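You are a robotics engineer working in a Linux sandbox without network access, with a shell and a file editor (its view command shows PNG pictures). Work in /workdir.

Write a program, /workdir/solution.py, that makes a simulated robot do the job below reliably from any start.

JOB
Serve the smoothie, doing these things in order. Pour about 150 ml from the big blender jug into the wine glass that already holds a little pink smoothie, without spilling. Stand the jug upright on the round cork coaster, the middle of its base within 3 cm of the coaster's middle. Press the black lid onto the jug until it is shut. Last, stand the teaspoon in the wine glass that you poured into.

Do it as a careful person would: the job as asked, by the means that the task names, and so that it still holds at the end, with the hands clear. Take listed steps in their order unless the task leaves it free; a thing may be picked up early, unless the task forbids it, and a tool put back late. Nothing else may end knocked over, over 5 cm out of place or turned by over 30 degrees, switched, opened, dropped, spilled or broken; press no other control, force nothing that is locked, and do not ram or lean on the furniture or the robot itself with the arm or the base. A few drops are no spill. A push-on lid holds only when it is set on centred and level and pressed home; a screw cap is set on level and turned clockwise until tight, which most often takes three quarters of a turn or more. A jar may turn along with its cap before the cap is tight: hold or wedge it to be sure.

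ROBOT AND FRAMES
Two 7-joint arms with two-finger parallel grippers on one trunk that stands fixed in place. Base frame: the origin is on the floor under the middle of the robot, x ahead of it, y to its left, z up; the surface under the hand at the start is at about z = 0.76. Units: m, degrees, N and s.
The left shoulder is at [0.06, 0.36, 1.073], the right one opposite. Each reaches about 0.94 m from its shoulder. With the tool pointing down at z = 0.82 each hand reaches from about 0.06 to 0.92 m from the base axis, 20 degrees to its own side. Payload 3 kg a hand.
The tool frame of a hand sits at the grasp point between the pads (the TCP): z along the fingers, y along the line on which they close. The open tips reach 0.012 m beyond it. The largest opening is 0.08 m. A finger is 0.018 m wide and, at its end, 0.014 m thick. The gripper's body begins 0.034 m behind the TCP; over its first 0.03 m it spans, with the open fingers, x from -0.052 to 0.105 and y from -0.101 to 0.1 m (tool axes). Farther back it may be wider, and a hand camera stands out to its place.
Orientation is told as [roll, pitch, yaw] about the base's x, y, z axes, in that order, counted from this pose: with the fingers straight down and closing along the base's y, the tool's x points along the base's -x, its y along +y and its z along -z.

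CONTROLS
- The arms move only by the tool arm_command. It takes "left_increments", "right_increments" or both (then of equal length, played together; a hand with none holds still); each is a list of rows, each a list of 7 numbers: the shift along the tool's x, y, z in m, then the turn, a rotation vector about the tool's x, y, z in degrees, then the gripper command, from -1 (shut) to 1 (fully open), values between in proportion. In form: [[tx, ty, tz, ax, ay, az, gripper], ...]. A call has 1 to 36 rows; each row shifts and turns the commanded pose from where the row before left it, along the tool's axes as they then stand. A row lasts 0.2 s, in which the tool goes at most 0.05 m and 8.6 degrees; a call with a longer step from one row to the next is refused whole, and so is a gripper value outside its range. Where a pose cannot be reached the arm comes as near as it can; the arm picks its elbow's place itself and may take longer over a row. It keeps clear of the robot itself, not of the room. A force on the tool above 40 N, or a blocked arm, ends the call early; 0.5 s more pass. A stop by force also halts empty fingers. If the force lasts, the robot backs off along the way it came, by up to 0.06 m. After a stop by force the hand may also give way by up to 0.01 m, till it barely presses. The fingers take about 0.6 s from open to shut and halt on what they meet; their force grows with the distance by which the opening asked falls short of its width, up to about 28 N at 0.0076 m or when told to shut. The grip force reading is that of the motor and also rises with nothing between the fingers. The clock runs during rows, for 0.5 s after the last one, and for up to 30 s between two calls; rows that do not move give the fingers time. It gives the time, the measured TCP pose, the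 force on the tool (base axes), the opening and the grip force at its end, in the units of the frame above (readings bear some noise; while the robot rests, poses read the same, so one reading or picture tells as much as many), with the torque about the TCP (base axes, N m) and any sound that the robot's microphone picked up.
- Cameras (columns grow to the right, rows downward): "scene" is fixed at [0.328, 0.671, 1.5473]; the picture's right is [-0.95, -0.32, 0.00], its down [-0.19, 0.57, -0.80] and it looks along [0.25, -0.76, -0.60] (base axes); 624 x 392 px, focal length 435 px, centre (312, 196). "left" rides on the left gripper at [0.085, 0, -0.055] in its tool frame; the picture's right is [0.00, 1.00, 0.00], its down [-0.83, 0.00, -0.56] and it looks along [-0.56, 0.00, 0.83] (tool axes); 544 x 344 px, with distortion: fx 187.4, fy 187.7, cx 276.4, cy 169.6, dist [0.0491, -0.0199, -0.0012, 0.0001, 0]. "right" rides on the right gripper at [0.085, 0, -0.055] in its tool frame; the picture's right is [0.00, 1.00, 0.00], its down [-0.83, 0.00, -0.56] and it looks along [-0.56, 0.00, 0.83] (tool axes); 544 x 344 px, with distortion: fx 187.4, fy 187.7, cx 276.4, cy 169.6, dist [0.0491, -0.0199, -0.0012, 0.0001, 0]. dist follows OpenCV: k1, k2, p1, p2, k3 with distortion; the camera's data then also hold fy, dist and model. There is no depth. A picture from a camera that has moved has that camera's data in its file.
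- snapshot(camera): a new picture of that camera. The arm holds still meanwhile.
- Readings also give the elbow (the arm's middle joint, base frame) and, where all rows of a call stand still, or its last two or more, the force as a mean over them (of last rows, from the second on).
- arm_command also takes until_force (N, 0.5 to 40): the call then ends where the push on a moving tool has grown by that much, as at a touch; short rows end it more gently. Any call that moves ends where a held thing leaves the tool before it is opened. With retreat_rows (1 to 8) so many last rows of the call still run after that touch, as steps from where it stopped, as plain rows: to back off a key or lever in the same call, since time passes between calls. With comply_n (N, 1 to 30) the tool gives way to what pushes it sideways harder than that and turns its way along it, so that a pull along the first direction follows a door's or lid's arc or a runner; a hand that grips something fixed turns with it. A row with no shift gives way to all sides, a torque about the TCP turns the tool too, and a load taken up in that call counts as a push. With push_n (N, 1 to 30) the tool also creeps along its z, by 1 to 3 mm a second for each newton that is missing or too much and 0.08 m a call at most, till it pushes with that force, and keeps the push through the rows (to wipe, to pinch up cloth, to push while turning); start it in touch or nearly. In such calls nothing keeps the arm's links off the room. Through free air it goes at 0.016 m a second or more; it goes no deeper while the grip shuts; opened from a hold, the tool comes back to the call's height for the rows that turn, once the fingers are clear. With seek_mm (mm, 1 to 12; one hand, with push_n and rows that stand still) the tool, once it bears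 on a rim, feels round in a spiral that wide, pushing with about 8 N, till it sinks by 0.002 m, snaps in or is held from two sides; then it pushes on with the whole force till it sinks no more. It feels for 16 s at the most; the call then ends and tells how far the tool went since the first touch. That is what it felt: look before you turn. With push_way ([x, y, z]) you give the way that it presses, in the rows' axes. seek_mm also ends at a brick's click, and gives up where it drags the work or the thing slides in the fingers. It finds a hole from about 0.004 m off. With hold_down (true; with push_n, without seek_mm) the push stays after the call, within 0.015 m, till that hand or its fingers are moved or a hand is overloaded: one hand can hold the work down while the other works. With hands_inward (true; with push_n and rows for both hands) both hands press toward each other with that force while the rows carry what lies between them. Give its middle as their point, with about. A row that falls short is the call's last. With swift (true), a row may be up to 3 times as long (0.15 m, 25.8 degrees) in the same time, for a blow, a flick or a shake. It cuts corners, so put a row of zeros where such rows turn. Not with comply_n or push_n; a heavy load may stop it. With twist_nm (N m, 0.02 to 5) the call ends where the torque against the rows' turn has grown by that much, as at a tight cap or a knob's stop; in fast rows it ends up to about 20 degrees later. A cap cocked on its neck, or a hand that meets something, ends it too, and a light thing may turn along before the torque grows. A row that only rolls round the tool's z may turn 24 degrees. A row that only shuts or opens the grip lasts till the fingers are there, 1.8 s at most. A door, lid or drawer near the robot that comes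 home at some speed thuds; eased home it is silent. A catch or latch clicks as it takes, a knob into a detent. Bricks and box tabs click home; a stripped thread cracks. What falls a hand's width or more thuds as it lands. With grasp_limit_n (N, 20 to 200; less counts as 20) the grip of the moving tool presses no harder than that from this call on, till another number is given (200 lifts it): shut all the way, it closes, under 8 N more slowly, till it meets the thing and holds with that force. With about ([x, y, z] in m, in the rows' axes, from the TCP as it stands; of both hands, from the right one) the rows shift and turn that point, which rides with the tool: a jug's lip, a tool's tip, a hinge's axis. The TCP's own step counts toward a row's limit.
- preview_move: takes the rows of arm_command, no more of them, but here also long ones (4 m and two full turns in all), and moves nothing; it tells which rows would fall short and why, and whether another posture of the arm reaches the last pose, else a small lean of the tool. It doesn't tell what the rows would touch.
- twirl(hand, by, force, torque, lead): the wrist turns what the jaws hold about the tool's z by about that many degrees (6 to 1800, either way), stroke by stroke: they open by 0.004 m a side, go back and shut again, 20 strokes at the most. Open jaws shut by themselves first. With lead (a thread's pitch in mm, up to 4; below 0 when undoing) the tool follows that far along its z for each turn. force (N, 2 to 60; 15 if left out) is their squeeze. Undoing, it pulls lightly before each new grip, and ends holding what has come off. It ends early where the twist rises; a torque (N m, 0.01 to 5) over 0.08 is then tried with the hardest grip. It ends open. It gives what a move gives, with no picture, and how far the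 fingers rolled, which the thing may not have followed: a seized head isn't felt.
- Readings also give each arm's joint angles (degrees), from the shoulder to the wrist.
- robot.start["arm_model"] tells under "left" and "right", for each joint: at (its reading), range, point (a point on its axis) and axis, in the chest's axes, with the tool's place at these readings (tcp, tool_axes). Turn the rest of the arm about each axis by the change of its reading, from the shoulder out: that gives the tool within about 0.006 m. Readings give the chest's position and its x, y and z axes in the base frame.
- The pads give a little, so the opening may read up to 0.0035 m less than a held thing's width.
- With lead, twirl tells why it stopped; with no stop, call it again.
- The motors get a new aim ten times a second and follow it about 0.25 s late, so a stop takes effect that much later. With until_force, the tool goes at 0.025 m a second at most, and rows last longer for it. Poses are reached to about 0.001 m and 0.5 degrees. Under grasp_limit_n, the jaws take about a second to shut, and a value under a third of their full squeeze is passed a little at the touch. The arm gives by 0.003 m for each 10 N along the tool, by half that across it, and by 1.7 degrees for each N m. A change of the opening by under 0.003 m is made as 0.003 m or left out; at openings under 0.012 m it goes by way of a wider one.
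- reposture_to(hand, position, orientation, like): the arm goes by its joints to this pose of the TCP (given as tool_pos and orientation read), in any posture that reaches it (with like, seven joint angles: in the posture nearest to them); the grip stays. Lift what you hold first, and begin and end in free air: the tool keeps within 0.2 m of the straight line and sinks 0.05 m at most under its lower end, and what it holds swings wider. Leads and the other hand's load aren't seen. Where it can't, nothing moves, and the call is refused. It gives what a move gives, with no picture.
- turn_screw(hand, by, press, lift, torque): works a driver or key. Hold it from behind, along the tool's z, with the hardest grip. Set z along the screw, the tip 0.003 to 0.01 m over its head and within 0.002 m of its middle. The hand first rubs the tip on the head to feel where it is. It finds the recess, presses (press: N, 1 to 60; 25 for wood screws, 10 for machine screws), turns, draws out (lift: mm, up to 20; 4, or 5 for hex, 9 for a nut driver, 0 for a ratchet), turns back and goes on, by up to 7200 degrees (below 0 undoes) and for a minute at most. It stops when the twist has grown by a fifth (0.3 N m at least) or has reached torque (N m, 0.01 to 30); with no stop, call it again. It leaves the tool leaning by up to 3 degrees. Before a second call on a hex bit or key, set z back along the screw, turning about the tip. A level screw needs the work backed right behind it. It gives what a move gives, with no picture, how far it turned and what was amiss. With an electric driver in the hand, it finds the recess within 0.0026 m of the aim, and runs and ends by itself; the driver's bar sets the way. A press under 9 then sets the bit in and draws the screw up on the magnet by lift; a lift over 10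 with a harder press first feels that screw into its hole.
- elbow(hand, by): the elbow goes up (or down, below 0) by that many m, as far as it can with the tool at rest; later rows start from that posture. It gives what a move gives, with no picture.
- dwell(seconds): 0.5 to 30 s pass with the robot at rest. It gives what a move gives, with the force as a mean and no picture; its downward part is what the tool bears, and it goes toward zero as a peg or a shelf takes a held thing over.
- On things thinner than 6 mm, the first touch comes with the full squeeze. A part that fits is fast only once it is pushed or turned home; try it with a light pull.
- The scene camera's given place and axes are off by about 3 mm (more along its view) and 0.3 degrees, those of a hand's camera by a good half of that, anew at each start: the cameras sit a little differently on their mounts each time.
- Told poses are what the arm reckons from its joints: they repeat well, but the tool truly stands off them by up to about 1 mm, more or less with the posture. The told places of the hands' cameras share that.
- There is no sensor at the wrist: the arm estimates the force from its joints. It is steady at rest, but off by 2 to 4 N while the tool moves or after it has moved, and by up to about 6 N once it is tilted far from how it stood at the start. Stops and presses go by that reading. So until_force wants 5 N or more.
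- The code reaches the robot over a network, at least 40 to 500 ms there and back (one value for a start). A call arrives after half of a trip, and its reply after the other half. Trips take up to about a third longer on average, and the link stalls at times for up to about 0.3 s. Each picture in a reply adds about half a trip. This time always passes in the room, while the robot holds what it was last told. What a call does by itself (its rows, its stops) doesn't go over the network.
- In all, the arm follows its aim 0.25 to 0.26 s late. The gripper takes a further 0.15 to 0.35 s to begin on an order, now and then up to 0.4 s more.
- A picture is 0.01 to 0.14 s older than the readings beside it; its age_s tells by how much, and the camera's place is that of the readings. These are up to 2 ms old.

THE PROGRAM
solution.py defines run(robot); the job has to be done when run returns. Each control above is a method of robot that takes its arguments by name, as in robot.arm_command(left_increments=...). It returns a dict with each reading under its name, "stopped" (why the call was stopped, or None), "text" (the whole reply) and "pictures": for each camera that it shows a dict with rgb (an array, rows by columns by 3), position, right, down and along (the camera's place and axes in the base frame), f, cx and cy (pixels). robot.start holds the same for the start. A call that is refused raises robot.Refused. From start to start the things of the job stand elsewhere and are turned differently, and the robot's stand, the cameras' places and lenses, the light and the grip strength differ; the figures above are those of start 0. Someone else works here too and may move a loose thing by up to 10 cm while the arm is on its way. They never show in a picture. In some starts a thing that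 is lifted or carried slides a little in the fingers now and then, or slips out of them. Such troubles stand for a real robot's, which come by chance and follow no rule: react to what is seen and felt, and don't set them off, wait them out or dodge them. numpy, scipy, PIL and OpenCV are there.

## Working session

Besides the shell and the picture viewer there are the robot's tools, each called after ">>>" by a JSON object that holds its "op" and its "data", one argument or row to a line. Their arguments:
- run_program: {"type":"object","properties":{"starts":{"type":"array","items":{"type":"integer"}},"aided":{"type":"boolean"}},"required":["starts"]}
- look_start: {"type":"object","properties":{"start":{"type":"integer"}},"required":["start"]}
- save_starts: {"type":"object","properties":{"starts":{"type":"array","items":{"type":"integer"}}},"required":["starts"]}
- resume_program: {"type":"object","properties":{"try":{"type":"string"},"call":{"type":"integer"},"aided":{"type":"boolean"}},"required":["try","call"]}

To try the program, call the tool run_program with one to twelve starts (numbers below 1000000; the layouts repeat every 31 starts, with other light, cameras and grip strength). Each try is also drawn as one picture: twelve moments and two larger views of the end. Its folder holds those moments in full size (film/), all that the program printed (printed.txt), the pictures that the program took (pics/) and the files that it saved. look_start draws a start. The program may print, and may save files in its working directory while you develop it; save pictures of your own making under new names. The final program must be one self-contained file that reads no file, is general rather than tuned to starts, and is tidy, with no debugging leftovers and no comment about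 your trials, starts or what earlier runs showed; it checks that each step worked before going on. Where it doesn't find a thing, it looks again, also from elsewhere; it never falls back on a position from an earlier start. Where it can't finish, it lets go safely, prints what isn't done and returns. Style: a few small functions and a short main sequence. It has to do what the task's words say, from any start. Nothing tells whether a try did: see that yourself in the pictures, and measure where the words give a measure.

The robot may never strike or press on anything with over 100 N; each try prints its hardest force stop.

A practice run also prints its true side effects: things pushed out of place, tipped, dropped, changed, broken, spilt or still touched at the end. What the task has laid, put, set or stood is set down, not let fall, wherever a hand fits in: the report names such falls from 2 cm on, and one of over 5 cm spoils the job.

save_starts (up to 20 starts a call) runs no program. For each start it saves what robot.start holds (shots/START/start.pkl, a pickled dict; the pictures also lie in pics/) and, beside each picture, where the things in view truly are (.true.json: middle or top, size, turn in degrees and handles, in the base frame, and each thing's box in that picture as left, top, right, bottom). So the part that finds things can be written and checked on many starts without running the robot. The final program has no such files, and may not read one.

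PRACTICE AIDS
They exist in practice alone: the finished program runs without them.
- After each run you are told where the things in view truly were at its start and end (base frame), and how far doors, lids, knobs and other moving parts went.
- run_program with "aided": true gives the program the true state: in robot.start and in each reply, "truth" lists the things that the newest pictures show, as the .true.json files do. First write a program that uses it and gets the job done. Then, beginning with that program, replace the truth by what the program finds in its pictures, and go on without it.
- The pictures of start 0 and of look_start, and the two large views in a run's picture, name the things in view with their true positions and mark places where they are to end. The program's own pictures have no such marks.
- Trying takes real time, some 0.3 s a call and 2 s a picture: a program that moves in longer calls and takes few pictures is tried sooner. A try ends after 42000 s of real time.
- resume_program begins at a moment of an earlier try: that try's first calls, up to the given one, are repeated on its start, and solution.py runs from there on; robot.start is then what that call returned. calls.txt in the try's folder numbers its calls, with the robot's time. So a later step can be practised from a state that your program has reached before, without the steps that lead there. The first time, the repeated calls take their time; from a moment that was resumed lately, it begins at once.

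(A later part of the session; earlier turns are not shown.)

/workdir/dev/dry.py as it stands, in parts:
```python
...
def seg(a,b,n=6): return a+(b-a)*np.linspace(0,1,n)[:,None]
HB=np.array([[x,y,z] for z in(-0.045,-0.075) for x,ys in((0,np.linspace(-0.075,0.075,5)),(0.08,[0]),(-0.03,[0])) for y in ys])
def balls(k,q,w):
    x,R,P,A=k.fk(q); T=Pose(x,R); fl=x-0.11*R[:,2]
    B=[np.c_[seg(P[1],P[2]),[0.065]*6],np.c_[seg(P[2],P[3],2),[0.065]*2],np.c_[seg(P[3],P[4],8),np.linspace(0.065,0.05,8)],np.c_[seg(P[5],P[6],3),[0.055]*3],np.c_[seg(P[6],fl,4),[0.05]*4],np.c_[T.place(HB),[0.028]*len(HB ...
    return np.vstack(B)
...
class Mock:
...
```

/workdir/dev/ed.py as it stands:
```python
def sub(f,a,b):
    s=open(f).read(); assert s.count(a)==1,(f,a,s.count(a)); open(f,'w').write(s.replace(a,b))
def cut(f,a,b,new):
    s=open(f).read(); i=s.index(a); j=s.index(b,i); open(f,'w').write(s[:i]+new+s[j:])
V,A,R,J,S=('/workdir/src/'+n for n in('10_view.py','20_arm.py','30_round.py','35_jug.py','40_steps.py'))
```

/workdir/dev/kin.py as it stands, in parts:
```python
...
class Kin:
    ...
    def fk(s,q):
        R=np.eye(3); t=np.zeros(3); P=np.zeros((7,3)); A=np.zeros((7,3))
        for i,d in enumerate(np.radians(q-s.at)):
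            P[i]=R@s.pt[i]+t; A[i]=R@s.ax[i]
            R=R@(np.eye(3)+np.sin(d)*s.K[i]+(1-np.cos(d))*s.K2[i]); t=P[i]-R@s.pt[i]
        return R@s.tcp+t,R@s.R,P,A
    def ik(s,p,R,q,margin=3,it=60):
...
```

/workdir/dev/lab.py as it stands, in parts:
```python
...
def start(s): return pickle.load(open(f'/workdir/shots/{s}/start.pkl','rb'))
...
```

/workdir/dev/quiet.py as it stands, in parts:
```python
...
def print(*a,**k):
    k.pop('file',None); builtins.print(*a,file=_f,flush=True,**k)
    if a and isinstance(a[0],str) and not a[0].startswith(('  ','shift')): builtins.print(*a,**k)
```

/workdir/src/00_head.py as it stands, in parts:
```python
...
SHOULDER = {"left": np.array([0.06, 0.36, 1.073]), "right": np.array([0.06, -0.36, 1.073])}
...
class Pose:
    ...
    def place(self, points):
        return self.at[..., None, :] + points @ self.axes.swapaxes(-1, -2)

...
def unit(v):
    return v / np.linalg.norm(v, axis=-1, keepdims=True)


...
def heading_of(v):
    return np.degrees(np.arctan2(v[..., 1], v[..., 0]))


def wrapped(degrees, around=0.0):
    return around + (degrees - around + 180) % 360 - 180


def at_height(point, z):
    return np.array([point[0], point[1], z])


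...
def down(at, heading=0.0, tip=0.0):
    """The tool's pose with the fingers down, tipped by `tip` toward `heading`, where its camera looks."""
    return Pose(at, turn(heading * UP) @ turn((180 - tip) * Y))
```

View /workdir/runs/052_start160/film.png

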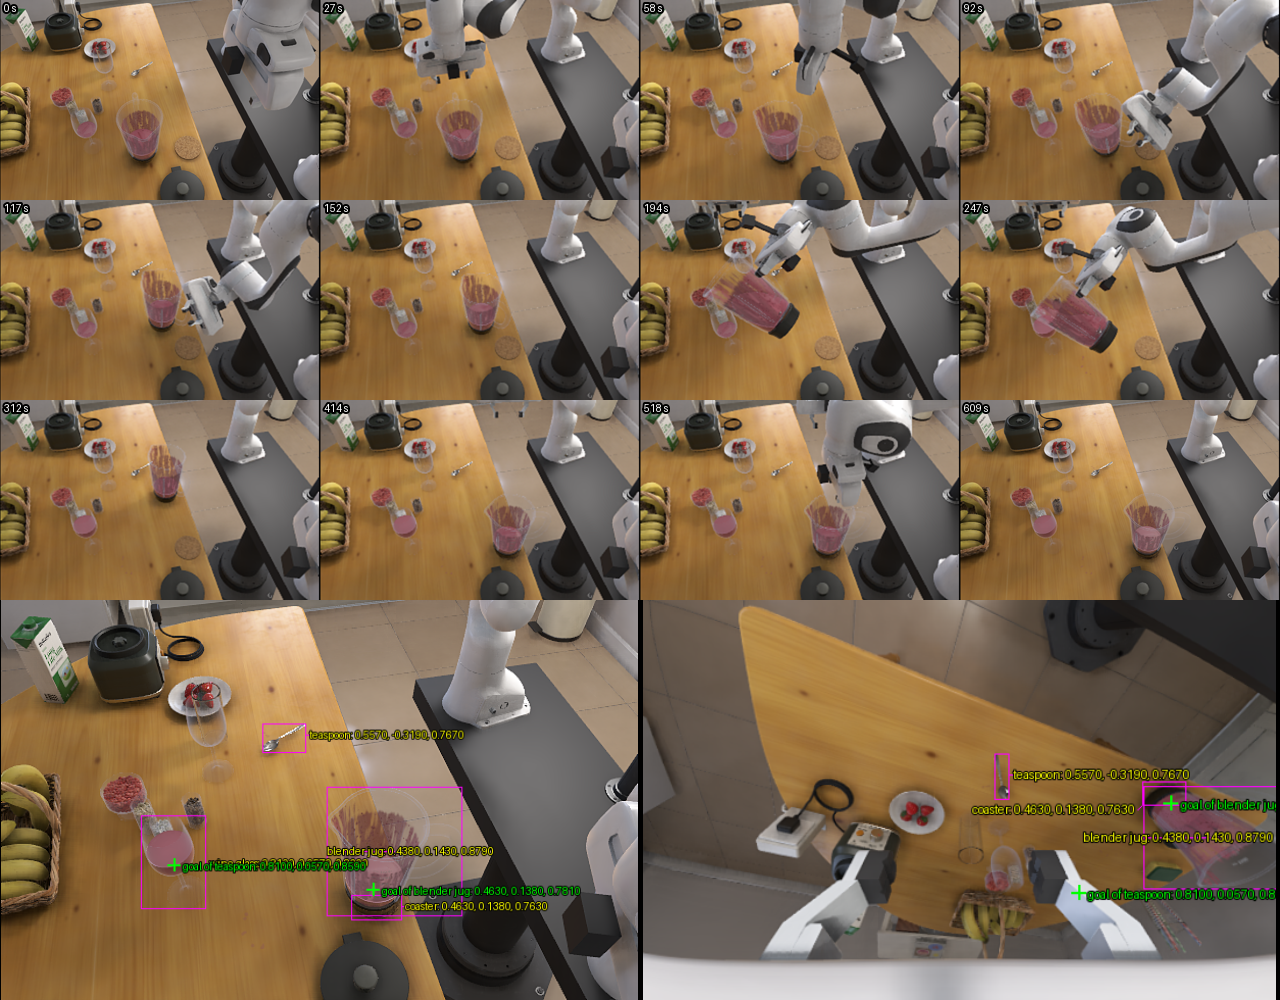

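```bash
cd /workdir/dev; export OMP_NUM_THREADS=1; cat > /tmp/b1.py <<'E'
import sys; sys.path.insert(0,'/workdir/dev')
from dry import *
st=start(5)
for h in('left','right'):
    k=Kin(st,h); x,R,P,A=k.fk(np.array(st[h+'_joint angles'])); print(h,x); print(P); print(A); print(k.lim)
k=Kin(st,'left')
for q in ([0,17,7,142,-5,21,35],[-1,15,6,144,-5,21,34]):
    x,R,P,A=k.fk(np.array(q,float)); print(x,P[3],P[4],P[5],A[5])
for n in range(31):
    m=Mock(n); print(n,'coaster',m.coaster.at[:2].round(2),'lid',m.lid.at[:2].round(2),'c-lid',(m.coaster.at-m.lid.at)[:2].round(2),'spoon',m.spoon.at[:2].round(2),'c-spoon',(m.coaster.at-m.spoon.at)[:2].round(2),'g-spoon',(m.glass.at-m.spoon.at)[:2].round(2))
E
python3 /tmp/b1.py
```

```text
left [0.5579 0.3748 1.2503]
[[0.06   0.3598 1.0731]
 [0.06   0.3598 1.0731]
 [0.0003 0.3607 1.3834]
 [0.0813 0.3628 1.399 ]
 [0.4695 0.3725 1.4572]
 [0.4695 0.3725 1.4572]
 [0.5577 0.3746 1.3503]]
[[ 0.      0.     -1.    ]
 [ 0.0156  0.9999  0.    ]
 [ 0.189  -0.0029 -0.982 ]
 [-0.0238  0.9997 -0.0076]
 [-0.9977 -0.0233  0.0629]
 [-0.0232  0.9997  0.0011]
 [-0.0016 -0.0013  1.    ]]
[[-164.  164.]
 [ -99.   99.]
 [-164.  164.]
 [   6.  174.]
 [-164.  164.]
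 [ -33.  179.]
 [-209.  119.]]
right [ 0.4668 -0.1331  1.2692]
[[ 0.06   -0.3602  1.0731]
 [ 0.06   -0.3602  1.0731]
 [-0.0232 -0.3876  1.3767]
 [ 0.047  -0.3506  1.3993]
 [ 0.3885 -0.1725  1.4763]
 [ 0.3885 -0.1725  1.4763]
 [ 0.4669 -0.1328  1.3692]]
[[ 0.      0.      1.    ]
 [-0.3123  0.95    0.    ]
 [-0.2633 -0.0866  0.9608]
 [-0.4542  0.8898 -0.0443]
 [ 0.8909  0.454  -0.0139]
 [-0.4541  0.8909 -0.0025]
 [-0.0004 -0.003  -1.    ]]
[[-164.  164.]
 [ -99.   99.]
 [-164.  164.]
 [   6.  174.]
 [-164.  164.]
 [ -33.  179.]
 [-209.  119.]]
[0.53   0.2948 0.8165] [0.2307 0.3497 1.3514] [0.4432 0.313  1.0231] [0.4432 0.313  1.0231] [ 0.1969  0.9804 -0.0042]
[0.5222 0.3136 0.8219] [0.2212 0.354  1.3571] [0.4348 0.3272 1.0286] [0.4348 0.3272 1.0286] [0.1643 0.9864 0.0043]
0 coaster [0.57 0.06] lid [0.48 0.24] c-lid [ 0.09 -0.18] spoon [ 0.41 -0.17] c-spoon [0.16 0.24] g-spoon [0.44 0.21]
1 coaster [0.63 0.16] lid [0.58 0.34] c-lid [ 0.05 -0.18] spoon [ 0.6  -0.31] c-spoon [0.03 0.47] g-spoon [0.14 0.61]
2 coaster [ 0.46 -0.  ] lid [0.53 0.29] c-lid [-0.06 -0.29] spoon [ 0.5  -0.15] c-spoon [-0.03  0.15] g-spoon [0.44 0.14]
3 coaster [ 0.46 -0.03] lid [0.53 0.29] c-lid [-0.07 -0.32] spoon [ 0.45 -0.24] c-spoon [0.01 0.22] g-spoon [0.4  0.39]
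4 coaster [0.4 0. ] lid [0.48 0.29] c-lid [-0.08 -0.29] spoon [ 0.55 -0.26] c-spoon [-0.15  0.26] g-spoon [0.12 0.5 ]
5 coaster [0.46 0.14] lid [0.53 0.29] c-lid [-0.07 -0.15] spoon [ 0.56 -0.32] c-spoon [-0.1   0.46] g-spoon [0.25 0.38]
6 coaster [0.43 0.06] lid [0.48 0.24] c-lid [-0.05 -0.18] spoon [ 0.56 -0.4 ] c-spoon [-0.13  0.46] g-spoon [0.17 0.55]
7 coaster [0.5  0.07] lid [0.53 0.24] c-lid [-0.03 -0.17] spoon [ 0.45 -0.15] c-spoon [0.04 0.22] g-spoon [0.37 0.41]
8 coaster [0.48 0.06] lid [0.53 0.24] c-lid [-0.05 -0.18] spoon [ 0.44 -0.14] c-spoon [0.04 0.2 ] g-spoon [0.24 0.23]
9 coaster [0.39 0.13] lid [0.48 0.34] c-lid [-0.08 -0.21] spoon [ 0.52 -0.34] c-spoon [-0.13  0.47] g-spoon [0.29 0.55]
10 coaster [0.49 0.09] lid [0.53 0.24] c-lid [-0.04 -0.16] spoon [ 0.6  -0.43] c-spoon [-0.1   0.52] g-spoon [0.18 0.42]
11 coaster [0.46 0.09] lid [0.53 0.34] c-lid [-0.07 -0.25] spoon [ 0.49 -0.08] c-spoon [-0.03  0.17] g-spoon [0.37 0.2 ]
12 coaster [0.4  0.06] lid [0.48 0.24] c-lid [-0.07 -0.18] spoon [ 0.39 -0.38] c-spoon [0.01 0.44] g-spoon [0.26 0.45]
13 coaster [0.5  0.12] lid [0.53 0.29] c-lid [-0.03 -0.17] spoon [ 0.57 -0.32] c-spoon [-0.06  0.44] g-spoon [0.11 0.51]
14 coaster [0.66 0.11] lid [0.53 0.29] c-lid [ 0.13 -0.18] spoon [ 0.55 -0.46] c-spoon [0.11 0.57] g-spoon [0.26 0.54]
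15 coaster [0.61 0.06] lid [0.48 0.24] c-lid [ 0.13 -0.18] spoon [ 0.55 -0.38] c-spoon [0.06 0.44] g-spoon [0.19 0.37]
16 coaster [ 0.65 -0.01] lid [0.53 0.29] c-lid [ 0.12 -0.3 ] spoon [ 0.43 -0.4 ] c-spoon [0.22 0.39] g-spoon [0.26 0.57]
17 coaster [0.47 0.04] lid [0.53 0.29] c-lid [-0.06 -0.25] spoon [ 0.55 -0.35] c-spoon [-0.08  0.39] g-spoon [0.33 0.53]
18 coaster [0.49 0.05] lid [0.53 0.24] c-lid [-0.04 -0.19] spoon [ 0.46 -0.28] c-spoon [0.02 0.34] g-spoon [0.33 0.3 ]
19 coaster [0.49 0.08] lid [0.53 0.29] c-lid [-0.04 -0.21] spoon [ 0.48 -0.34] c-spoon [0.01 0.43] g-spoon [0.37 0.44]
20 coaster [0.44 0.16] lid [0.48 0.34] c-lid [-0.03 -0.18] spoon [ 0.47 -0.31] c-spoon [-0.03  0.47] g-spoon [0.25 0.61]
21 coaster [0.65 0.13] lid [0.53 0.29] c-lid [ 0.12 -0.16] spoon [ 0.56 -0.29] c-spoon [0.09 0.42] g-spoon [0.36 0.54]
22 coaster [0.56 0.12] lid [0.53 0.29] c-lid [ 0.03 -0.17] spoon [ 0.44 -0.07] c-spoon [0.11 0.19] g-spoon [0.34 0.24]
23 coaster [0.41 0.05] lid [0.48 0.34] c-lid [-0.07 -0.29] spoon [ 0.44 -0.25] c-spoon [-0.03  0.3 ] g-spoon [0.26 0.5 ]
24 coaster [0.52 0.09] lid [0.53 0.29] c-lid [-0.01 -0.2 ] spoon [ 0.46 -0.08] c-spoon [0.06 0.17] g-spoon [0.24 0.25]
25 coaster [0.7  0.11] lid [0.58 0.29] c-lid [ 0.12 -0.18] spoon [ 0.52 -0.24] c-spoon [0.19 0.35] g-spoon [0.33 0.4 ]
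26 coaster [0.62 0.11] lid [0.53 0.29] c-lid [ 0.09 -0.18] spoon [ 0.48 -0.14] c-spoon [0.14 0.25] g-spoon [0.22 0.39]
27 coaster [0.58 0.12] lid [0.53 0.29] c-lid [ 0.05 -0.17] spoon [ 0.56 -0.35] c-spoon [0.02 0.46] g-spoon [0.11 0.32]
28 coaster [ 0.46 -0.03] lid [0.53 0.29] c-lid [-0.07 -0.32] spoon [ 0.51 -0.35] c-spoon [-0.05  0.32] g-spoon [0.27 0.48]
29 coaster [0.42 0.01] lid [0.48 0.29] c-lid [-0.06 -0.28] spoon [ 0.51 -0.26] c-spoon [-0.1   0.27] g-spoon [0.31 0.43]
30 coaster [ 0.45 -0.01] lid [0.53 0.29] c-lid [-0.08 -0.3 ] spoon [ 0.49 -0.23] c-spoon [-0.03  0.21] g-spoon [0.22 0.38]
```

View /workdir/runs/052_start160/film/10_518s.png

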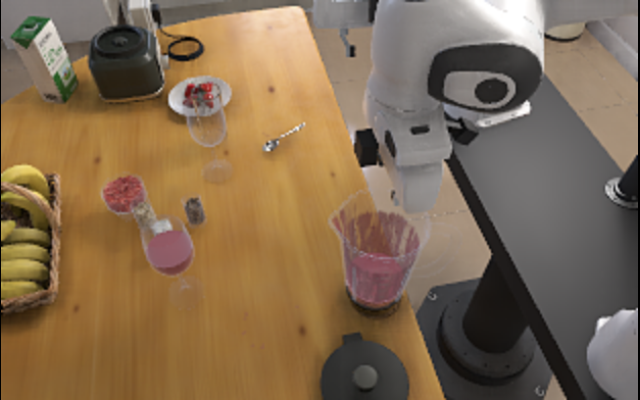

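```bash
cd /workdir/dev; export OMP_NUM_THREADS=1; python3 - <<'E'
import sys; sys.path.insert(0,'/workdir/dev')
from ed import *
sub('/workdir/dev/dry.py',"np.c_[seg(P[6],fl,4),[0.05]*4],np.c_[T.place(HB)","np.c_[seg(P[6],fl,4),[0.05]*4],np.c_[bulge(k,P,A),[0.043]*9],np.c_[T.place(HB)")
sub('/workdir/dev/dry.py',"def balls(k,q,w):","""def bulge(k,P,A):
    inward=A[5]*(1 if k.pt[0][1]<0 else -1); back=unit(P[3]-P[4]); back=unit(A[4]*np.sign(A[4]@back))
    return np.array([P[5]+a*inward+b*back for a,b in((0.04,0),(0.06,0),(0.085,0),(0.085,0.03),(0.08,0.06),(0.07,0.09),(0.06,0.12),(0.045,0.15),(0.03,0.18))])
def balls(k,q,w):""")
E
cat > /tmp/b2.py <<'E'
import sys; sys.path.insert(0,'/workdir/dev')
from dry import *
st=start(5)
for h,at in (('left',[0.528,0.292]),('left',[0.48,0.24]),('left',[0.58,0.34]),('right',[0.5,-0.15]),('right',[0.41,-0.17]),('right',[0.6,-0.43]),('right',[0.39,-0.38])):
  k=Kin(st,h); sg=1 if h=='right' else -1; at=np.r_[at,0]; b=heading_of(at-SHOULDER[h]); print(h,at,b.round())
  for d1,q2,q3,q5 in((0,0,0,0),(-30,0,30,0),(30,0,-30,0),(-40,30,50,-20),(-70,30,80,-20),(-90,30,100,-30),(60,-30,-50,-20),(90,-30,-70,-20)):
    q=np.array([sg*b+d1,q2,q3,100,q5,90,wrapped(sg*b,-45)]); out=[]
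    for z in [1.18]+list(np.arange(1.16,0.77,-0.02)):
        T=down(at_height(at,z),0); q=k.ik(T.at,T.axes,q,it=200)
        if q is None: out.append('FAIL %.2f'%z); break
        x,R,P,A=k.fk(q)
        if z>1.17 or z<0.79: out.append(f'{q.round()} az {sg*wrapped(heading_of(x-P[5])-b):.0f} elbow {P[3].round(2)}')
    print('  ',(d1,q2,q3,q5),*out)
E
python3 /tmp/b2.py
```

```text
left [0.528 0.292 0.   ] -8.0
   (0, 0, 0, 0) [  8. -16.  -0. 120.   0.  76.   8.] az -0 elbow [0.05 0.36 1.4 ] [  8.  23.  -0. 141.   0.  16.   8.] az -0 elbow [0.26 0.33 1.33]
   (-30, 0, 30, 0) [-24. -18.  28. 120.   9.  77.   1.] az -7 elbow [0.05 0.31 1.4 ] [-16.  25.  20. 140. -27.  19.  28.] az 20 elbow [0.26 0.39 1.33]
   (30, 0, -30, 0) [ 40. -18. -28. 120.  -9.  77.  16.] az 7 elbow [0.06 0.41 1.4 ] [ 33.  25. -20. 140.  27.  19. -11.] az -20 elbow [0.25 0.27 1.33]
   (-40, 30, 50, -20) [-52. -27.  50. 119.  21.  80.  -9.] az -17 elbow [0.05 0.24 1.38] [-38.  31.  39. 137. -49.  25.  43.] az 35 elbow [0.26 0.45 1.31]
   (-70, 30, 80, -20) [-110.   28.  129.  119.  -22.   80.   26.] az 18 elbow [0.09 0.48 1.38] [-126.  -31.  141.  137.   49.   26.  -27.] az -35 elbow [0.23 0.21 1.31]
   (-90, 30, 100, -30) [-105.   31.  126.  119.  -25.   82.   29.] az 21 elbow [0.09 0.49 1.37] [-41.  33.  42. 137. -52.  27.  45.] az 37 elbow [0.26 0.46 1.31]
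   (60, -30, -50, -20) [ 66. -26. -48. 119. -19.  79.  24.] az 16 elbow [0.08 0.46 1.38] [ 53.  30. -37. 138.  47.  25. -25.] az -34 elbow [0.23 0.22 1.31]
   (90, -30, -70, -20) [ 75. -31. -54. 119. -25.  82.  29.] az 21 elbow [0.09 0.49 1.37] [ 139.  -33. -138.  137.  -52.   27.   45.] az 37 elbow [0.26 0.46 1.31]
left [0.48 0.24 0.  ] -16.0
   (0, 0, 0, 0) [ 16. -22.  -0. 126.   0.  76.  16.] az -0 elbow [0.02 0.37 1.4 ] [ 16.  20.  -0. 148.   0.  13.  16.] az -0 elbow [0.24 0.31 1.34]
   (-30, 0, 30, 0) [-16. -25.  26. 126.  11.  78.   6.] az -10 elbow [0.   0.31 1.39] [-10.  22.  21. 146. -30.  15.  38.] az 22 elbow [0.25 0.37 1.34]
   (30, 0, -30, 0) [ 48. -25. -26. 126. -11.  78.  26.] az 10 elbow [0.04 0.44 1.39] [ 42.  22. -21. 146.  30.  15.  -6.] az -22 elbow [0.22 0.25 1.34]
   (-40, 30, 50, -20) [-41. -34.  45. 125.  24.  82.  -5.] az -21 elbow [0.   0.23 1.37] [-117.  -27.  142.  144.   50.   21.  -20.] az -36 elbow [0.2  0.2  1.33]
   (-70, 30, 80, -20) [-107.   35.  135.  125.  -24.   82.   37.] az 21 elbow [0.08 0.5  1.37] [-31.  27.  38. 144. -50.  21.  52.] az 36 elbow [0.26 0.42 1.32]
   (-90, 30, 100, -30) [-103.   37.  132.  124.  -27.   83.   39.] az 23 elbow [0.09 0.52 1.36] [-35.  29.  41. 143. -54.  23.  54.] az 38 elbow [0.26 0.43 1.32]
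   (60, -30, -50, -20) [ 69. -32. -42. 125. -21.  81.  35.] az 19 elbow [0.07 0.49 1.37] [ 62.  27. -37. 144.  49.  21. -19.] az -35 elbow [0.2  0.21 1.33]
   (90, -30, -70, -20) [ 77. -37. -48. 124. -27.  83.  39.] az 23 elbow [0.09 0.51 1.36] [ 145.  -29. -139.  143.  -54.   23.   54.] az 38 elbow [0.26 0.43 1.32]
left [0.58 0.34 0.  ] -2.0
   (0, 0, 0, 0) [  2.  -8.  -0. 111.   0.  76.   2.] az -0 elbow [0.1  0.36 1.4 ] [  2.  27.  -0. 132.   0.  21.   2.] az -0 elbow [0.28 0.35 1.32]
   (-30, 0, 30, 0) [-29.  -9.  29. 111.   4.  77.  -1.] az -3 elbow [0.1  0.34 1.4 ] [-20.  29.  19. 131. -24.  23.  20.] az 17 elbow [0.28 0.41 1.31]
   (30, 0, -30, 0) [ 33.  -9. -29. 111.  -4.  77.   6.] az 3 elbow [0.1  0.38 1.4 ] [ 25.  29. -19. 131.  24.  23. -15.] az -17 elbow [0.27 0.29 1.31]
   (-40, 30, 50, -20) [-62. -16.  58. 111.  13.  78.  -8.] az -11 elbow [0.1  0.29 1.39] [-40.  36.  38. 129. -46.  30.  34.] az 32 elbow [0.27 0.47 1.29]
   (-70, 30, 80, -20) [-106.   19.  117.  111.  -17.   79.   16.] az 13 elbow [0.11 0.45 1.38] [-43.  37.  40. 128. -49.  31.  36.] az 33 elbow [0.27 0.48 1.29]
   (-90, 30, 100, -30) [-97.  27. 112. 110. -25.  82.  22.] az 20 elbow [0.12 0.48 1.37] [-50.  42.  47. 127. -57.  36.  40.] az 38 elbow [0.27 0.51 1.27]
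   (60, -30, -50, -20) [ 67. -16. -58. 111. -14.  78.  13.] az 10 elbow [0.11 0.43 1.39] [ 45.  36. -38. 129.  46.  30. -30.] az -32 elbow [0.26 0.23 1.29]
   (90, -30, -70, -20) [ 81. -25. -67. 110. -23.  81.  20.] az 18 elbow [0.12 0.48 1.37] [ 132.  -40. -135.  128.  -54.   34.   39.] az 37 elbow [0.27 0.5  1.28]
right [ 0.5  -0.15  0.  ] 26.0
   (0, 0, 0, 0) [ 26. -13.   0. 117.   0.  76.  26.] az 0 elbow [ 0.07 -0.36  1.4 ] [ 26.  24.   0. 138.  -0.  18.  26.] az 0 elbow [ 0.24 -0.27  1.33]
   (-30, 0, 30, 0) [ -6. -15.  28. 117.   7.  76.  19.] az -6 elbow [ 0.05 -0.32  1.4 ] [  2.  26.  20. 137. -26.  20.  44.] az 19 elbow [ 0.27 -0.33  1.32]
   (30, 0, -30, 0) [ 57. -15. -28. 117.  -7.  76.  32.] az 6 elbow [ 0.09 -0.39  1.4 ] [ 49.  26. -20. 137.  26.  20.   7.] az -19 elbow [ 0.22 -0.22  1.32]
   (-40, 30, 50, -20) [-36. -24.  52. 117.  19.  79.  10.] az -16 elbow [ 0.03 -0.26  1.38] [-20.  33.  39. 135. -48.  27.  60.] az 34 elbow [ 0.29 -0.39  1.3 ]
   (-70, 30, 80, -20) [-90.  25. 126. 117. -21.  80.  42.] az 17 elbow [ 0.13 -0.45  1.38] [-109.  -33.  141.  135.   49.   27.   -9.] az -34 elbow [ 0.18 -0.16  1.3 ]
   (-90, 30, 100, -30) [-84.  29. 122. 116. -25.  81.  46.] az 20 elbow [ 0.14 -0.47  1.37] [-24.  35.  43. 134. -53.  30.  63.] az 37 elbow [ 0.29 -0.4   1.3 ]
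   (60, -30, -50, -20) [ 85. -23. -51. 117. -18.  79.  40.] az 15 elbow [ 0.12 -0.44  1.38] [ 69.  32. -37. 135.  47.  26.  -7.] az -33 elbow [ 0.19 -0.17  1.31]
   (90, -30, -70, -20) [ 96. -29. -58. 116. -25.  81.  46.] az 20 elbow [ 0.14 -0.47  1.37] [ 156.  -35. -137.  134.  -53.   29.   62.] az 37 elbow [ 0.29 -0.4   1.3 ]
right [ 0.41 -0.17  0.  ] 28.0
   (0, 0, 0, 0) [ 29. -29.   0. 132.   0.  78.  29.] az 0 elbow [-0.01 -0.4   1.39] [ 29.  16.   0. 155.  -0.   9.  29.] az 0 elbow [ 0.21 -0.28  1.35]
   (-30, 0, 30, 0) [ -2. -33.  24. 131.  13.  79.  16.] az -12 elbow [-0.05 -0.32  1.38] [  0.  18.  21. 153. -33.  12.  53.] az 24 elbow [ 0.23 -0.33  1.35]
   (30, 0, -30, 0) [ 59. -33. -24. 131. -13.  79.  41.] az 12 elbow [ 0.03 -0.47  1.38] [ 57.  18. -21. 153.  33.  12.   4.] az -24 elbow [ 0.18 -0.23  1.35]
   (-40, 30, 50, -20) [-25. -41.  40. 130.  25.  84.   5.] az -24 elbow [-0.06 -0.24  1.35] [-105.  -23.  144.  151.   51.   17.   -9.] az -37 elbow [ 0.15 -0.2   1.34]
   (-70, 30, 80, -20) [-98.  41. 140. 130. -25.  84.  52.] az 24 elbow [ 0.09 -0.53  1.35] [-18.  23.  36. 151. -51.  17.  66.] az 37 elbow [ 0.25 -0.37  1.34]
   (-90, 30, 100, -30) [-95.  43. 138. 130. -27.  85.  54.] az 26 elbow [ 0.1  -0.54  1.35] [-24.  25.  41. 150. -56.  19.  69.] az 41 elbow [ 0.25 -0.39  1.33]
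   (60, -30, -50, -20) [ 78. -39. -38. 131. -23.  83.  50.] az 22 elbow [ 0.08 -0.52  1.36] [ 76.  23. -37. 151.  52.  17.  -9.] az -38 elbow [ 0.15 -0.19  1.34]
   (90, -30, -70, -20) [ 85. -43. -42. 130. -27.  85.  54.] az 26 elbow [ 0.1  -0.54  1.35] [ 156.  -25. -139.  150.  -56.   19.   69.] az 41 elbow [ 0.25 -0.39  1.33]
right [ 0.6  -0.43  0.  ] -7.0
   (0, 0, 0, 0) [ -7.  -3.   0. 106.   0.  77.  -7.] az 0 elbow [ 0.12 -0.37  1.39] [ -7.  30.   0. 127.  -0.  23.  -7.] az 0 elbow [ 0.29 -0.39  1.31]
   (-30, 0, 30, 0) [-38.  -4.  30. 106.   2.  77.  -9.] az -1 elbow [ 0.12 -0.36  1.39] [-29.  32.  19. 126. -24.  26.   9.] az 17 elbow [ 0.28 -0.45  1.3 ]
   (30, 0, -30, 0) [ 23.  -4. -29. 106.  -2.  77.  -6.] az 2 elbow [ 0.12 -0.38  1.39] [ 14.  32. -19. 126.  24.  26. -24.] az -17 elbow [ 0.29 -0.33  1.3 ]
   (-40, 30, 50, -20) [-69.  -7.  58. 106.   6.  77. -12.] az -4 elbow [ 0.13 -0.34  1.39] [-46.  37.  35. 124. -43.  31.  22.] az 29 elbow [ 0.26 -0.5   1.28]
   (-70, 30, 80, -20) [-106.   15.  106.  106.  -15.   79.    4.] az 11 elbow [ 0.12 -0.44  1.38] [-52.  41.  42. 123. -50.  35.  26.] az 33 elbow [ 0.26 -0.53  1.27]
   (-90, 30, 100, -30) [-98.  26. 104. 105. -25.  82.  11.] az 19 elbow [ 0.12 -0.49  1.37] [-59.  46.  49. 122. -58.  39.  30.] az 38 elbow [ 0.25 -0.55  1.26]
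   (60, -30, -50, -20) [ 62.  -9. -65. 106.  -8.  77.  -1.] az 6 elbow [ 0.12 -0.41  1.39] [ 34.  39. -38. 124.  46.  33. -38.] az -31 elbow [ 0.29 -0.26  1.28]
   (90, -30, -70, -20) [ 80. -22. -76. 106. -21.  81.   9.] az 16 elbow [ 0.12 -0.47  1.37] [ 124.  -43. -134.  123.  -55.   37.   29.] az 36 elbow [ 0.25 -0.54  1.26]
right [ 0.39 -0.38  0.  ] -3.0
   (0, 0, 0, 0) [ -3. -42.   0. 141.   0.  81.  -3.] az 0 elbow [-0.09 -0.35  1.36] [ -3.  11.   0. 166.  -0.   3.  -3.] az 0 elbow [ 0.2  -0.37  1.37]
   (-30, 0, 30, 0) [-33. -46.  21. 140.  15.  84. -19.] az -16 elbow [-0.07 -0.24  1.35] [-32.  13.  18. 163. -43.   6.  28.] az 32 elbow [ 0.2  -0.42  1.36]
   (30, 0, -30, 0) [ 26. -46. -21. 140. -15.  84.  12.] az 16 elbow [-0.08 -0.46  1.35] [ 26.  13. -18. 163.  43.   6. -35.] az -31 elbow [ 0.2  -0.32  1.36]
   (-40, 30, 50, -20) [-51. -53.  33. 139.  25.  89. -31.] az -27 elbow [-0.04 -0.17  1.32] [-137.  -16.  148.  161.   58.   10.  -46.] az -42 elbow [ 0.2  -0.29  1.36]
   (-70, 30, 80, -20) [-136.   52.  148.  139.  -25.   89.   24.] az 27 elbow [-0.06 -0.54  1.32] [-49.  16.  32. 161. -57.  10.  39.] az 42 elbow [ 0.19 -0.45  1.36]
   (-90, 30, 100, -30) [-133.   54.  146.  139.  -27.   90.   25.] az 29 elbow [-0.05 -0.55  1.32] [-56.  17.  38. 160. -62.  12.  42.] az 46 elbow [ 0.19 -0.46  1.35]
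   (60, -30, -50, -20) [ 41. -51. -31. 139. -23.  88.  21.] az 25 elbow [-0.06 -0.52  1.33] [ 40.  15. -30. 161.  56.   9. -44.] az -41 elbow [ 0.2  -0.29  1.36]
   (90, -30, -70, -20) [ 47. -54. -34. 139. -27.  90.  26.] az 29 elbow [-0.05 -0.55  1.31] [ 120.  -18. -139.  160.  -65.   13.   44.] az 47 elbow [ 0.19 -0.47  1.35]
```

```bash
cd /workdir/dev; export OMP_NUM_THREADS=1; nproc; (python3 dry.py 'range(0,16)' > /tmp/d1.txt & python3 dry.py 'range(16,31)' > /tmp/d2.txt; wait); cat /tmp/d1.txt /tmp/d2.txt | cut -c1-170
```

```text
1
== | 0 | PLACE [ 0.46 -0.06  0.76] 0.0 0.036 0.056  | PLACE [0.44 0.   0.76] 0.0 0.04 0.024 [0.5 | SPOON skew 1 True [array([0.845, 0.037, 0.
== | 1 | PLACE [0.56 0.04 0.76] 0.0 0.036 0.042 [0. | PLACE [0.54 0.06 0.76] 0.0 0.035 0.024 [0. | SPOON skew 1 True [array([0.739, 0.306, 0.
     arms         0.012 stand_spoon>hand_over_spoon
     arms         0.012 stand_spoon>hand_over_spoon>take>jaws
     arms         0.012 stand_spoon>hand_over_spoon>let_go>jaws
     arms         0.012 stand_spoon>hand_over_spoon>let_go
== | 2 | PLACE [0.58 0.08 0.76] 0.0 0.035 0.048 [ 0 | PLACE [0.56 0.1  0.76] 0.0 0.038 0.024 [ 0 | SPOON skew 35 True [array([ 0.937, -0.017,
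     jug-arm      0.011 approach>come>ease>feel
     jug-arm      0.012 stand_spoon>hand_over_spoon>come>rise
== | 3 | PLACE [0.58 0.08 0.76] 0.0 0.035 0.064 [0. | PLACE [0.52 0.1  0.76] 0.0 0.04 0.024 [ 0. | SPOON skew 5 True [array([0.851, 0.148, 0.
     arms         0.034 stand_spoon>hand_over_spoon
     arms         0.034 stand_spoon>hand_over_spoon>take>jaws
     arms         0.034 stand_spoon>hand_over_spoon>let_go>jaws
     arms         0.035 stand_spoon>hand_over_spoon>let_go
== | 4 | PLACE [0.54 0.08 0.76] 0.0 0.037 0.057 [ 0 | PLACE [0.5  0.1  0.76] 0.0 0.038 0.024 [0. | SPOON skew -1 True [array([0.666, 0.247, 0
     arms         0.012 stand_spoon>hand_over_spoon
     arms         0.012 stand_spoon>hand_over_spoon>take>jaws
     arms         0.012 stand_spoon>hand_over_spoon>let_go>jaws
     arms         0.012 stand_spoon>hand_over_spoon>let_go
== | 5 | PLACE [0.56 0.04 0.76] -0.25 0.035 0.045 [ | PLACE [0.54 0.02 0.76] 0.0 0.039 0.024 [0. | SPOON skew -11 True [array([0.81 , 0.057, 
     jug-arm      -0.024 shut_jug>take_lid>ease>feel
     jug-arm      -0.024 shut_jug>take_lid>take>jaws
     jug-arm      0.008 shut_jug>take_lid>rise
     arms         0.032 stand_spoon>hand_over_spoon
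     arms         0.032 stand_spoon>hand_over_spoon>take>jaws
     arms         0.032 stand_spoon>hand_over_spoon>let_go>jaws
     arms         0.032 stand_spoon>hand_over_spoon>let_go
== | 6 | PLACE [ 0.48 -0.16  0.76] -0.25 0.039 0.08 | PLACE [ 0.44 -0.08  0.76] 0.0 0.039 0.024  | SPOON skew -34 True [array([0.733, 0.152, 
     arms         0.012 stand_spoon>hand_over_spoon
     arms         0.012 stand_spoon>hand_over_spoon>take>jaws
     arms         0.012 stand_spoon>hand_over_spoon>let_go>jaws
     arms         0.012 stand_spoon>hand_over_spoon>let_go
== | 7 | PLACE [ 0.52 -0.06  0.76] -0.25 0.032 0.04 | PLACE [0.64 0.1  0.76] 0.0 0.044 0.025 [0. | SPOON skew 1 True [array([0.822, 0.255, 0.
     jug-straws   0.007 pour>carry
     jug-straws   0.007 pour>pour_dashes>dash
     arms         0.022 stand_spoon>hand_over_spoon
     arms         0.022 stand_spoon>hand_over_spoon>take>jaws
     arms         0.022 stand_spoon>hand_over_spoon>let_go>jaws
     arms         0.021 stand_spoon>hand_over_spoon>let_go
== | 8 | PLACE [ 0.56 -0.16  0.76] -0.75 0.036 0.05 | PLACE [ 0.58 -0.02  0.76] 0.0 0.029 0.024  | SPOON skew -4 True [array([0.681, 0.086, 0
     arms         0.012 stand_spoon>hand_over_spoon
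     arms         0.012 stand_spoon>hand_over_spoon>take>jaws
     arms         0.012 stand_spoon>hand_over_spoon>let_go>jaws
     arms         0.012 stand_spoon>hand_over_spoon>let_go
== | 9 | PLACE [ 0.44 -0.08  0.76] -0.25 0.037 0.06 | PLACE [0.54 0.14 0.76] 0.0 0.044 0.025 [0. | SPOON skew -5 True [array([0.806, 0.215, 0
     jug-arm      0.013 shut_jug>take_lid>ease>feel
     jug-arm      0.013 shut_jug>take_lid>take>jaws
     arms         0.019 stand_spoon>hand_over_spoon
     arms         0.019 stand_spoon>hand_over_spoon>take>jaws
     arms         0.019 stand_spoon>hand_over_spoon>let_go>jaws
     arms         0.018 stand_spoon>hand_over_spoon>let_go
== | 10 | PLACE [ 0.55  -0.207  0.76 ] -0.5 0.045 0. | PLACE [ 0.5  -0.06  0.76] 0.0 0.042 0.025  | SPOON skew -43 True [array([ 0.779, -0.006
     jug-arm      0.005 shut_jug>take_lid>ease>feel
     jug-arm      0.005 shut_jug>take_lid>take>jaws
     arms         0.032 stand_spoon>hand_over_spoon
     arms         0.032 stand_spoon>hand_over_spoon>take>jaws
     arms         0.032 stand_spoon>hand_over_spoon>let_go>jaws
     arms         0.031 stand_spoon>hand_over_spoon>let_go
== | 11 | PLACE [0.6  0.14 0.76] -0.5 0.034 0.06 [0. | PLACE [0.56 0.18 0.76] -0.75 0.036 0.024 [ | SPOON skew 21 True [array([0.858, 0.114, 0
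== | 12 | PLACE [ 0.44 -0.08  0.76] 0.0 0.039 0.056  | PLACE [ 0.44 -0.08  0.76] 0.0 0.039 0.025  | SPOON skew 1 True [array([0.65 , 0.073, 0.
     jug-arm      0.013 shut_jug>take_lid>ease>feel
     jug-arm      0.013 shut_jug>take_lid>take>jaws
     arms         0.012 stand_spoon>hand_over_spoon
     arms         0.012 stand_spoon>hand_over_spoon>take>jaws
     arms         0.012 stand_spoon>hand_over_spoon>let_go>jaws
     arms         0.012 stand_spoon>hand_over_spoon>let_go
== | 13 | PLACE [ 0.5  -0.02  0.76] -0.25 0.035 0.05 | PLACE [ 0.5  -0.02  0.76] -0.25 0.035 0.02 | SPOON skew -6 True [array([0.678, 0.196, 0
     jug-arm      0.009 shut_jug>take_lid>ease>feel
     jug-arm      0.009 shut_jug>take_lid>take>jaws
     arms         0.012 stand_spoon>hand_over_spoon
     arms         0.012 stand_spoon>hand_over_spoon>take>jaws
     arms         0.012 stand_spoon>hand_over_spoon>let_go>jaws
     arms         0.012 stand_spoon>hand_over_spoon>let_go
== | 14 | PLACE [0.54 0.02 0.76] 0.0 0.039 0.049 [ 0 | PLACE [0.54 0.04 0.76] 0.0 0.037 0.024 [0. | SPOON skew 0 True [array([0.815, 0.081, 0.
     arms         0.031 stand_spoon>hand_over_spoon
     arms         0.031 stand_spoon>hand_over_spoon>take>jaws
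     arms         0.031 stand_spoon>hand_over_spoon>let_go>jaws
     arms         0.031 stand_spoon>hand_over_spoon>let_go
== | 15 | PLACE [ 0.44 -0.16  0.76] 0.0 0.043 0.026  | PLACE [0.48 0.   0.76] 0.0 0.04 0.024 [0.6 | SPOON skew 5 True [array([ 0.741, -0.013, 
     right-empty  0.013 approach>come>ease>feel
     right-empty  0.013 take_spoon>come>ease>feel
     right-empty  0.013 stand_spoon>take_spoon>feel
     right-empty  0.013 stand_spoon>take_spoon>take>jaws
     right-empty  0.013 stand_spoon>hand_over_spoon>come>rise
     arms         0.024 stand_spoon>hand_over_spoon
     arms         0.024 stand_spoon>hand_over_spoon>take>jaws
     arms         0.024 stand_spoon>hand_over_spoon>let_go>jaws
     arms         0.023 stand_spoon>hand_over_spoon>let_go
== | 16 | PLACE [ 0.54  -0.253  0.76 ] 0.0 0.071 0.0 | PLACE [ 0.5  -0.02  0.76] -0.25 0.035 0.02 | SPOON skew -1 True [array([0.685, 0.169, 0
     arms         0.056 pour>pick_up_tipped>carry_over>carry
     arms         0.057 close_in>approach>park>come
     arms         0.012 stand_spoon>hand_over_spoon
     arms         0.012 stand_spoon>hand_over_spoon>take>jaws
     arms         0.012 stand_spoon>hand_over_spoon>let_go>jaws
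     arms         0.012 stand_spoon>hand_over_spoon>let_go
== | 17 | PLACE [ 0.52 -0.1   0.76] -0.5 0.037 0.05  | PLACE [0.58 0.12 0.76] 0.0 0.036 0.024 [0. | SPOON skew -1 True [array([0.871, 0.179, 0
== | 18 | PLACE [ 0.5  -0.1   0.76] -0.25 0.036 0.06 | PLACE [ 0.5  -0.1   0.76] -0.25 0.036 0.02 | SPOON skew 0 True [array([0.796, 0.013, 0.
     arms         0.033 stand_spoon>hand_over_spoon
     arms         0.033 stand_spoon>hand_over_spoon>take>jaws
     arms         0.033 stand_spoon>hand_over_spoon>let_go>jaws
     arms         0.033 stand_spoon>hand_over_spoon>let_go
== | 19 | PLACE [ 0.52 -0.14  0.76] -0.25 0.036 0.09 | PLACE [ 0.5  -0.06  0.76] -0.5 0.035 0.025 | SPOON skew -1 True [array([0.85 , 0.094, 0
== | 20 | PLACE [0.44 0.02 0.76] 0.0 0.035 0.049 [ 0 | PLACE [0.58 0.18 0.76] 0.0 0.036 0.024 [0. | SPOON skew -1 True [array([0.719, 0.3  , 0
     jug-arm      0.004 shut_jug>take_lid>ease>feel
     jug-arm      0.004 shut_jug>take_lid>take>jaws
     arms         0.012 stand_spoon>hand_over_spoon
     arms         0.012 stand_spoon>hand_over_spoon>take>jaws
     arms         0.012 stand_spoon>hand_over_spoon>let_go>jaws
     arms         0.012 stand_spoon>hand_over_spoon>let_go
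== | 21 | PLACE [0.54 0.02 0.76] 0.0 0.039 0.058 [ 0 | PLACE [0.54 0.04 0.76] 0.0 0.037 0.024 [0. | SPOON skew 9 True [array([0.919, 0.254, 0.
     jug-straws   0.000 pour>carry
     jug-straws   0.000 pour>pour_dashes>dash
     jug-straws   0.006 stand_jug>put_down>carry_over>carry
== | 22 | PLACE [ 0.56 -0.16  0.76] -1.0 0.038 0.055 | PLACE [ 0.52 -0.02  0.76] 0.75 0.033 0.024 | SPOON skew 0 True [array([0.785, 0.17 , 0.
     arms         0.015 stand_spoon>hand_over_spoon
     arms         0.015 stand_spoon>hand_over_spoon>take>jaws
     arms         0.015 stand_spoon>hand_over_spoon>let_go>jaws
     arms         0.015 stand_spoon>hand_over_spoon>let_go
== | 23 | PLACE [0.54 0.12 0.76] 0.0 0.037 0.058 [0. | PLACE [0.52 0.14 0.76] 0.0 0.042 0.024 [0. | SPOON skew -11 True [array([0.702, 0.242, 
     arms         0.012 stand_spoon>hand_over_spoon
     arms         0.012 stand_spoon>hand_over_spoon>take>jaws
     arms         0.012 stand_spoon>hand_over_spoon>let_go>jaws
     arms         0.012 stand_spoon>hand_over_spoon>let_go
== | 24 | PLACE [ 0.56 -0.16  0.76] -1.0 0.039 0.048 | PLACE [ 0.56 -0.12  0.76] -1.0 0.035 0.025 | SPOON skew 1 True [array([0.699, 0.166, 0.
     arms         0.012 stand_spoon>hand_over_spoon
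     arms         0.012 stand_spoon>hand_over_spoon>take>jaws
     arms         0.012 stand_spoon>hand_over_spoon>let_go>jaws
     arms         0.012 stand_spoon>hand_over_spoon>let_go
== | 25 | PLACE [0.54  0.072 0.76 ] 0.0 0.043 0.048  | PLACE [0.58 0.04 0.76] 0.0 0.038 0.024 [0. | SPOON skew 0 True [array([0.847, 0.157, 0.
     arms         0.033 stand_spoon>hand_over_spoon
     arms         0.033 stand_spoon>hand_over_spoon>take>jaws
     arms         0.033 stand_spoon>hand_over_spoon>let_go>jaws
     arms         0.033 stand_spoon>hand_over_spoon>let_go
== | 26 | PLACE [0.52 0.   0.76] 0.0 0.036 0.038 [ 0 | PLACE [0.52 0.02 0.76] 0.0 0.035 0.024 [0. | SPOON skew -1 True [array([0.702, 0.256, 0
     arms         0.012 stand_spoon>hand_over_spoon
     arms         0.012 stand_spoon>hand_over_spoon>take>jaws
     arms         0.012 stand_spoon>hand_over_spoon>let_go>jaws
     arms         0.012 stand_spoon>hand_over_spoon>let_go
== | 27 | PLACE [ 0.5  -0.12  0.76] -0.25 0.051 0.03 | PLACE [ 0.5  -0.02  0.76] -0.5 0.039 0.025 | SPOON skew -9 True [array([ 0.673, -0.028,
     arms         0.012 stand_spoon>hand_over_spoon
     arms         0.012 stand_spoon>hand_over_spoon>take>jaws
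     arms         0.012 stand_spoon>hand_over_spoon>let_go>jaws
     arms         0.012 stand_spoon>hand_over_spoon>let_go
== | 28 | PLACE [0.58 0.08 0.76] 0.0 0.035 0.064 [0. | PLACE [ 0.5  -0.16  0.76] 0.0 0.036 0.024  | SPOON skew 1 True [array([0.781, 0.138, 0.
     arms         0.017 stand_spoon>hand_over_spoon
     arms         0.017 stand_spoon>hand_over_spoon>take>jaws
     arms         0.017 stand_spoon>hand_over_spoon>let_go>jaws
     arms         0.017 stand_spoon>hand_over_spoon>let_go
== | 29 | PLACE [0.54 0.08 0.76] 0.0 0.037 0.051 [0. | PLACE [0.52 0.1  0.76] 0.0 0.037 0.024 [0. | SPOON skew -1 True [array([0.822, 0.167, 0
     arms         0.027 stand_spoon>hand_over_spoon
     arms         0.027 stand_spoon>hand_over_spoon>take>jaws
     arms         0.027 stand_spoon>hand_over_spoon>let_go>jaws
     arms         0.026 stand_spoon>hand_over_spoon>let_go
== | 30 | PLACE [0.58 0.04 0.76] -0.5 0.035 0.045 [  | PLACE [0.56 0.08 0.76] -0.25 0.037 0.024 [ | SPOON skew -1 True [array([0.709, 0.15 , 0
     arms         0.012 stand_spoon>hand_over_spoon
     arms         0.012 stand_spoon>hand_over_spoon>take>jaws
     arms         0.012 stand_spoon>hand_over_spoon>let_go>jaws
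     arms         0.012 stand_spoon>hand_over_spoon>let_go
```

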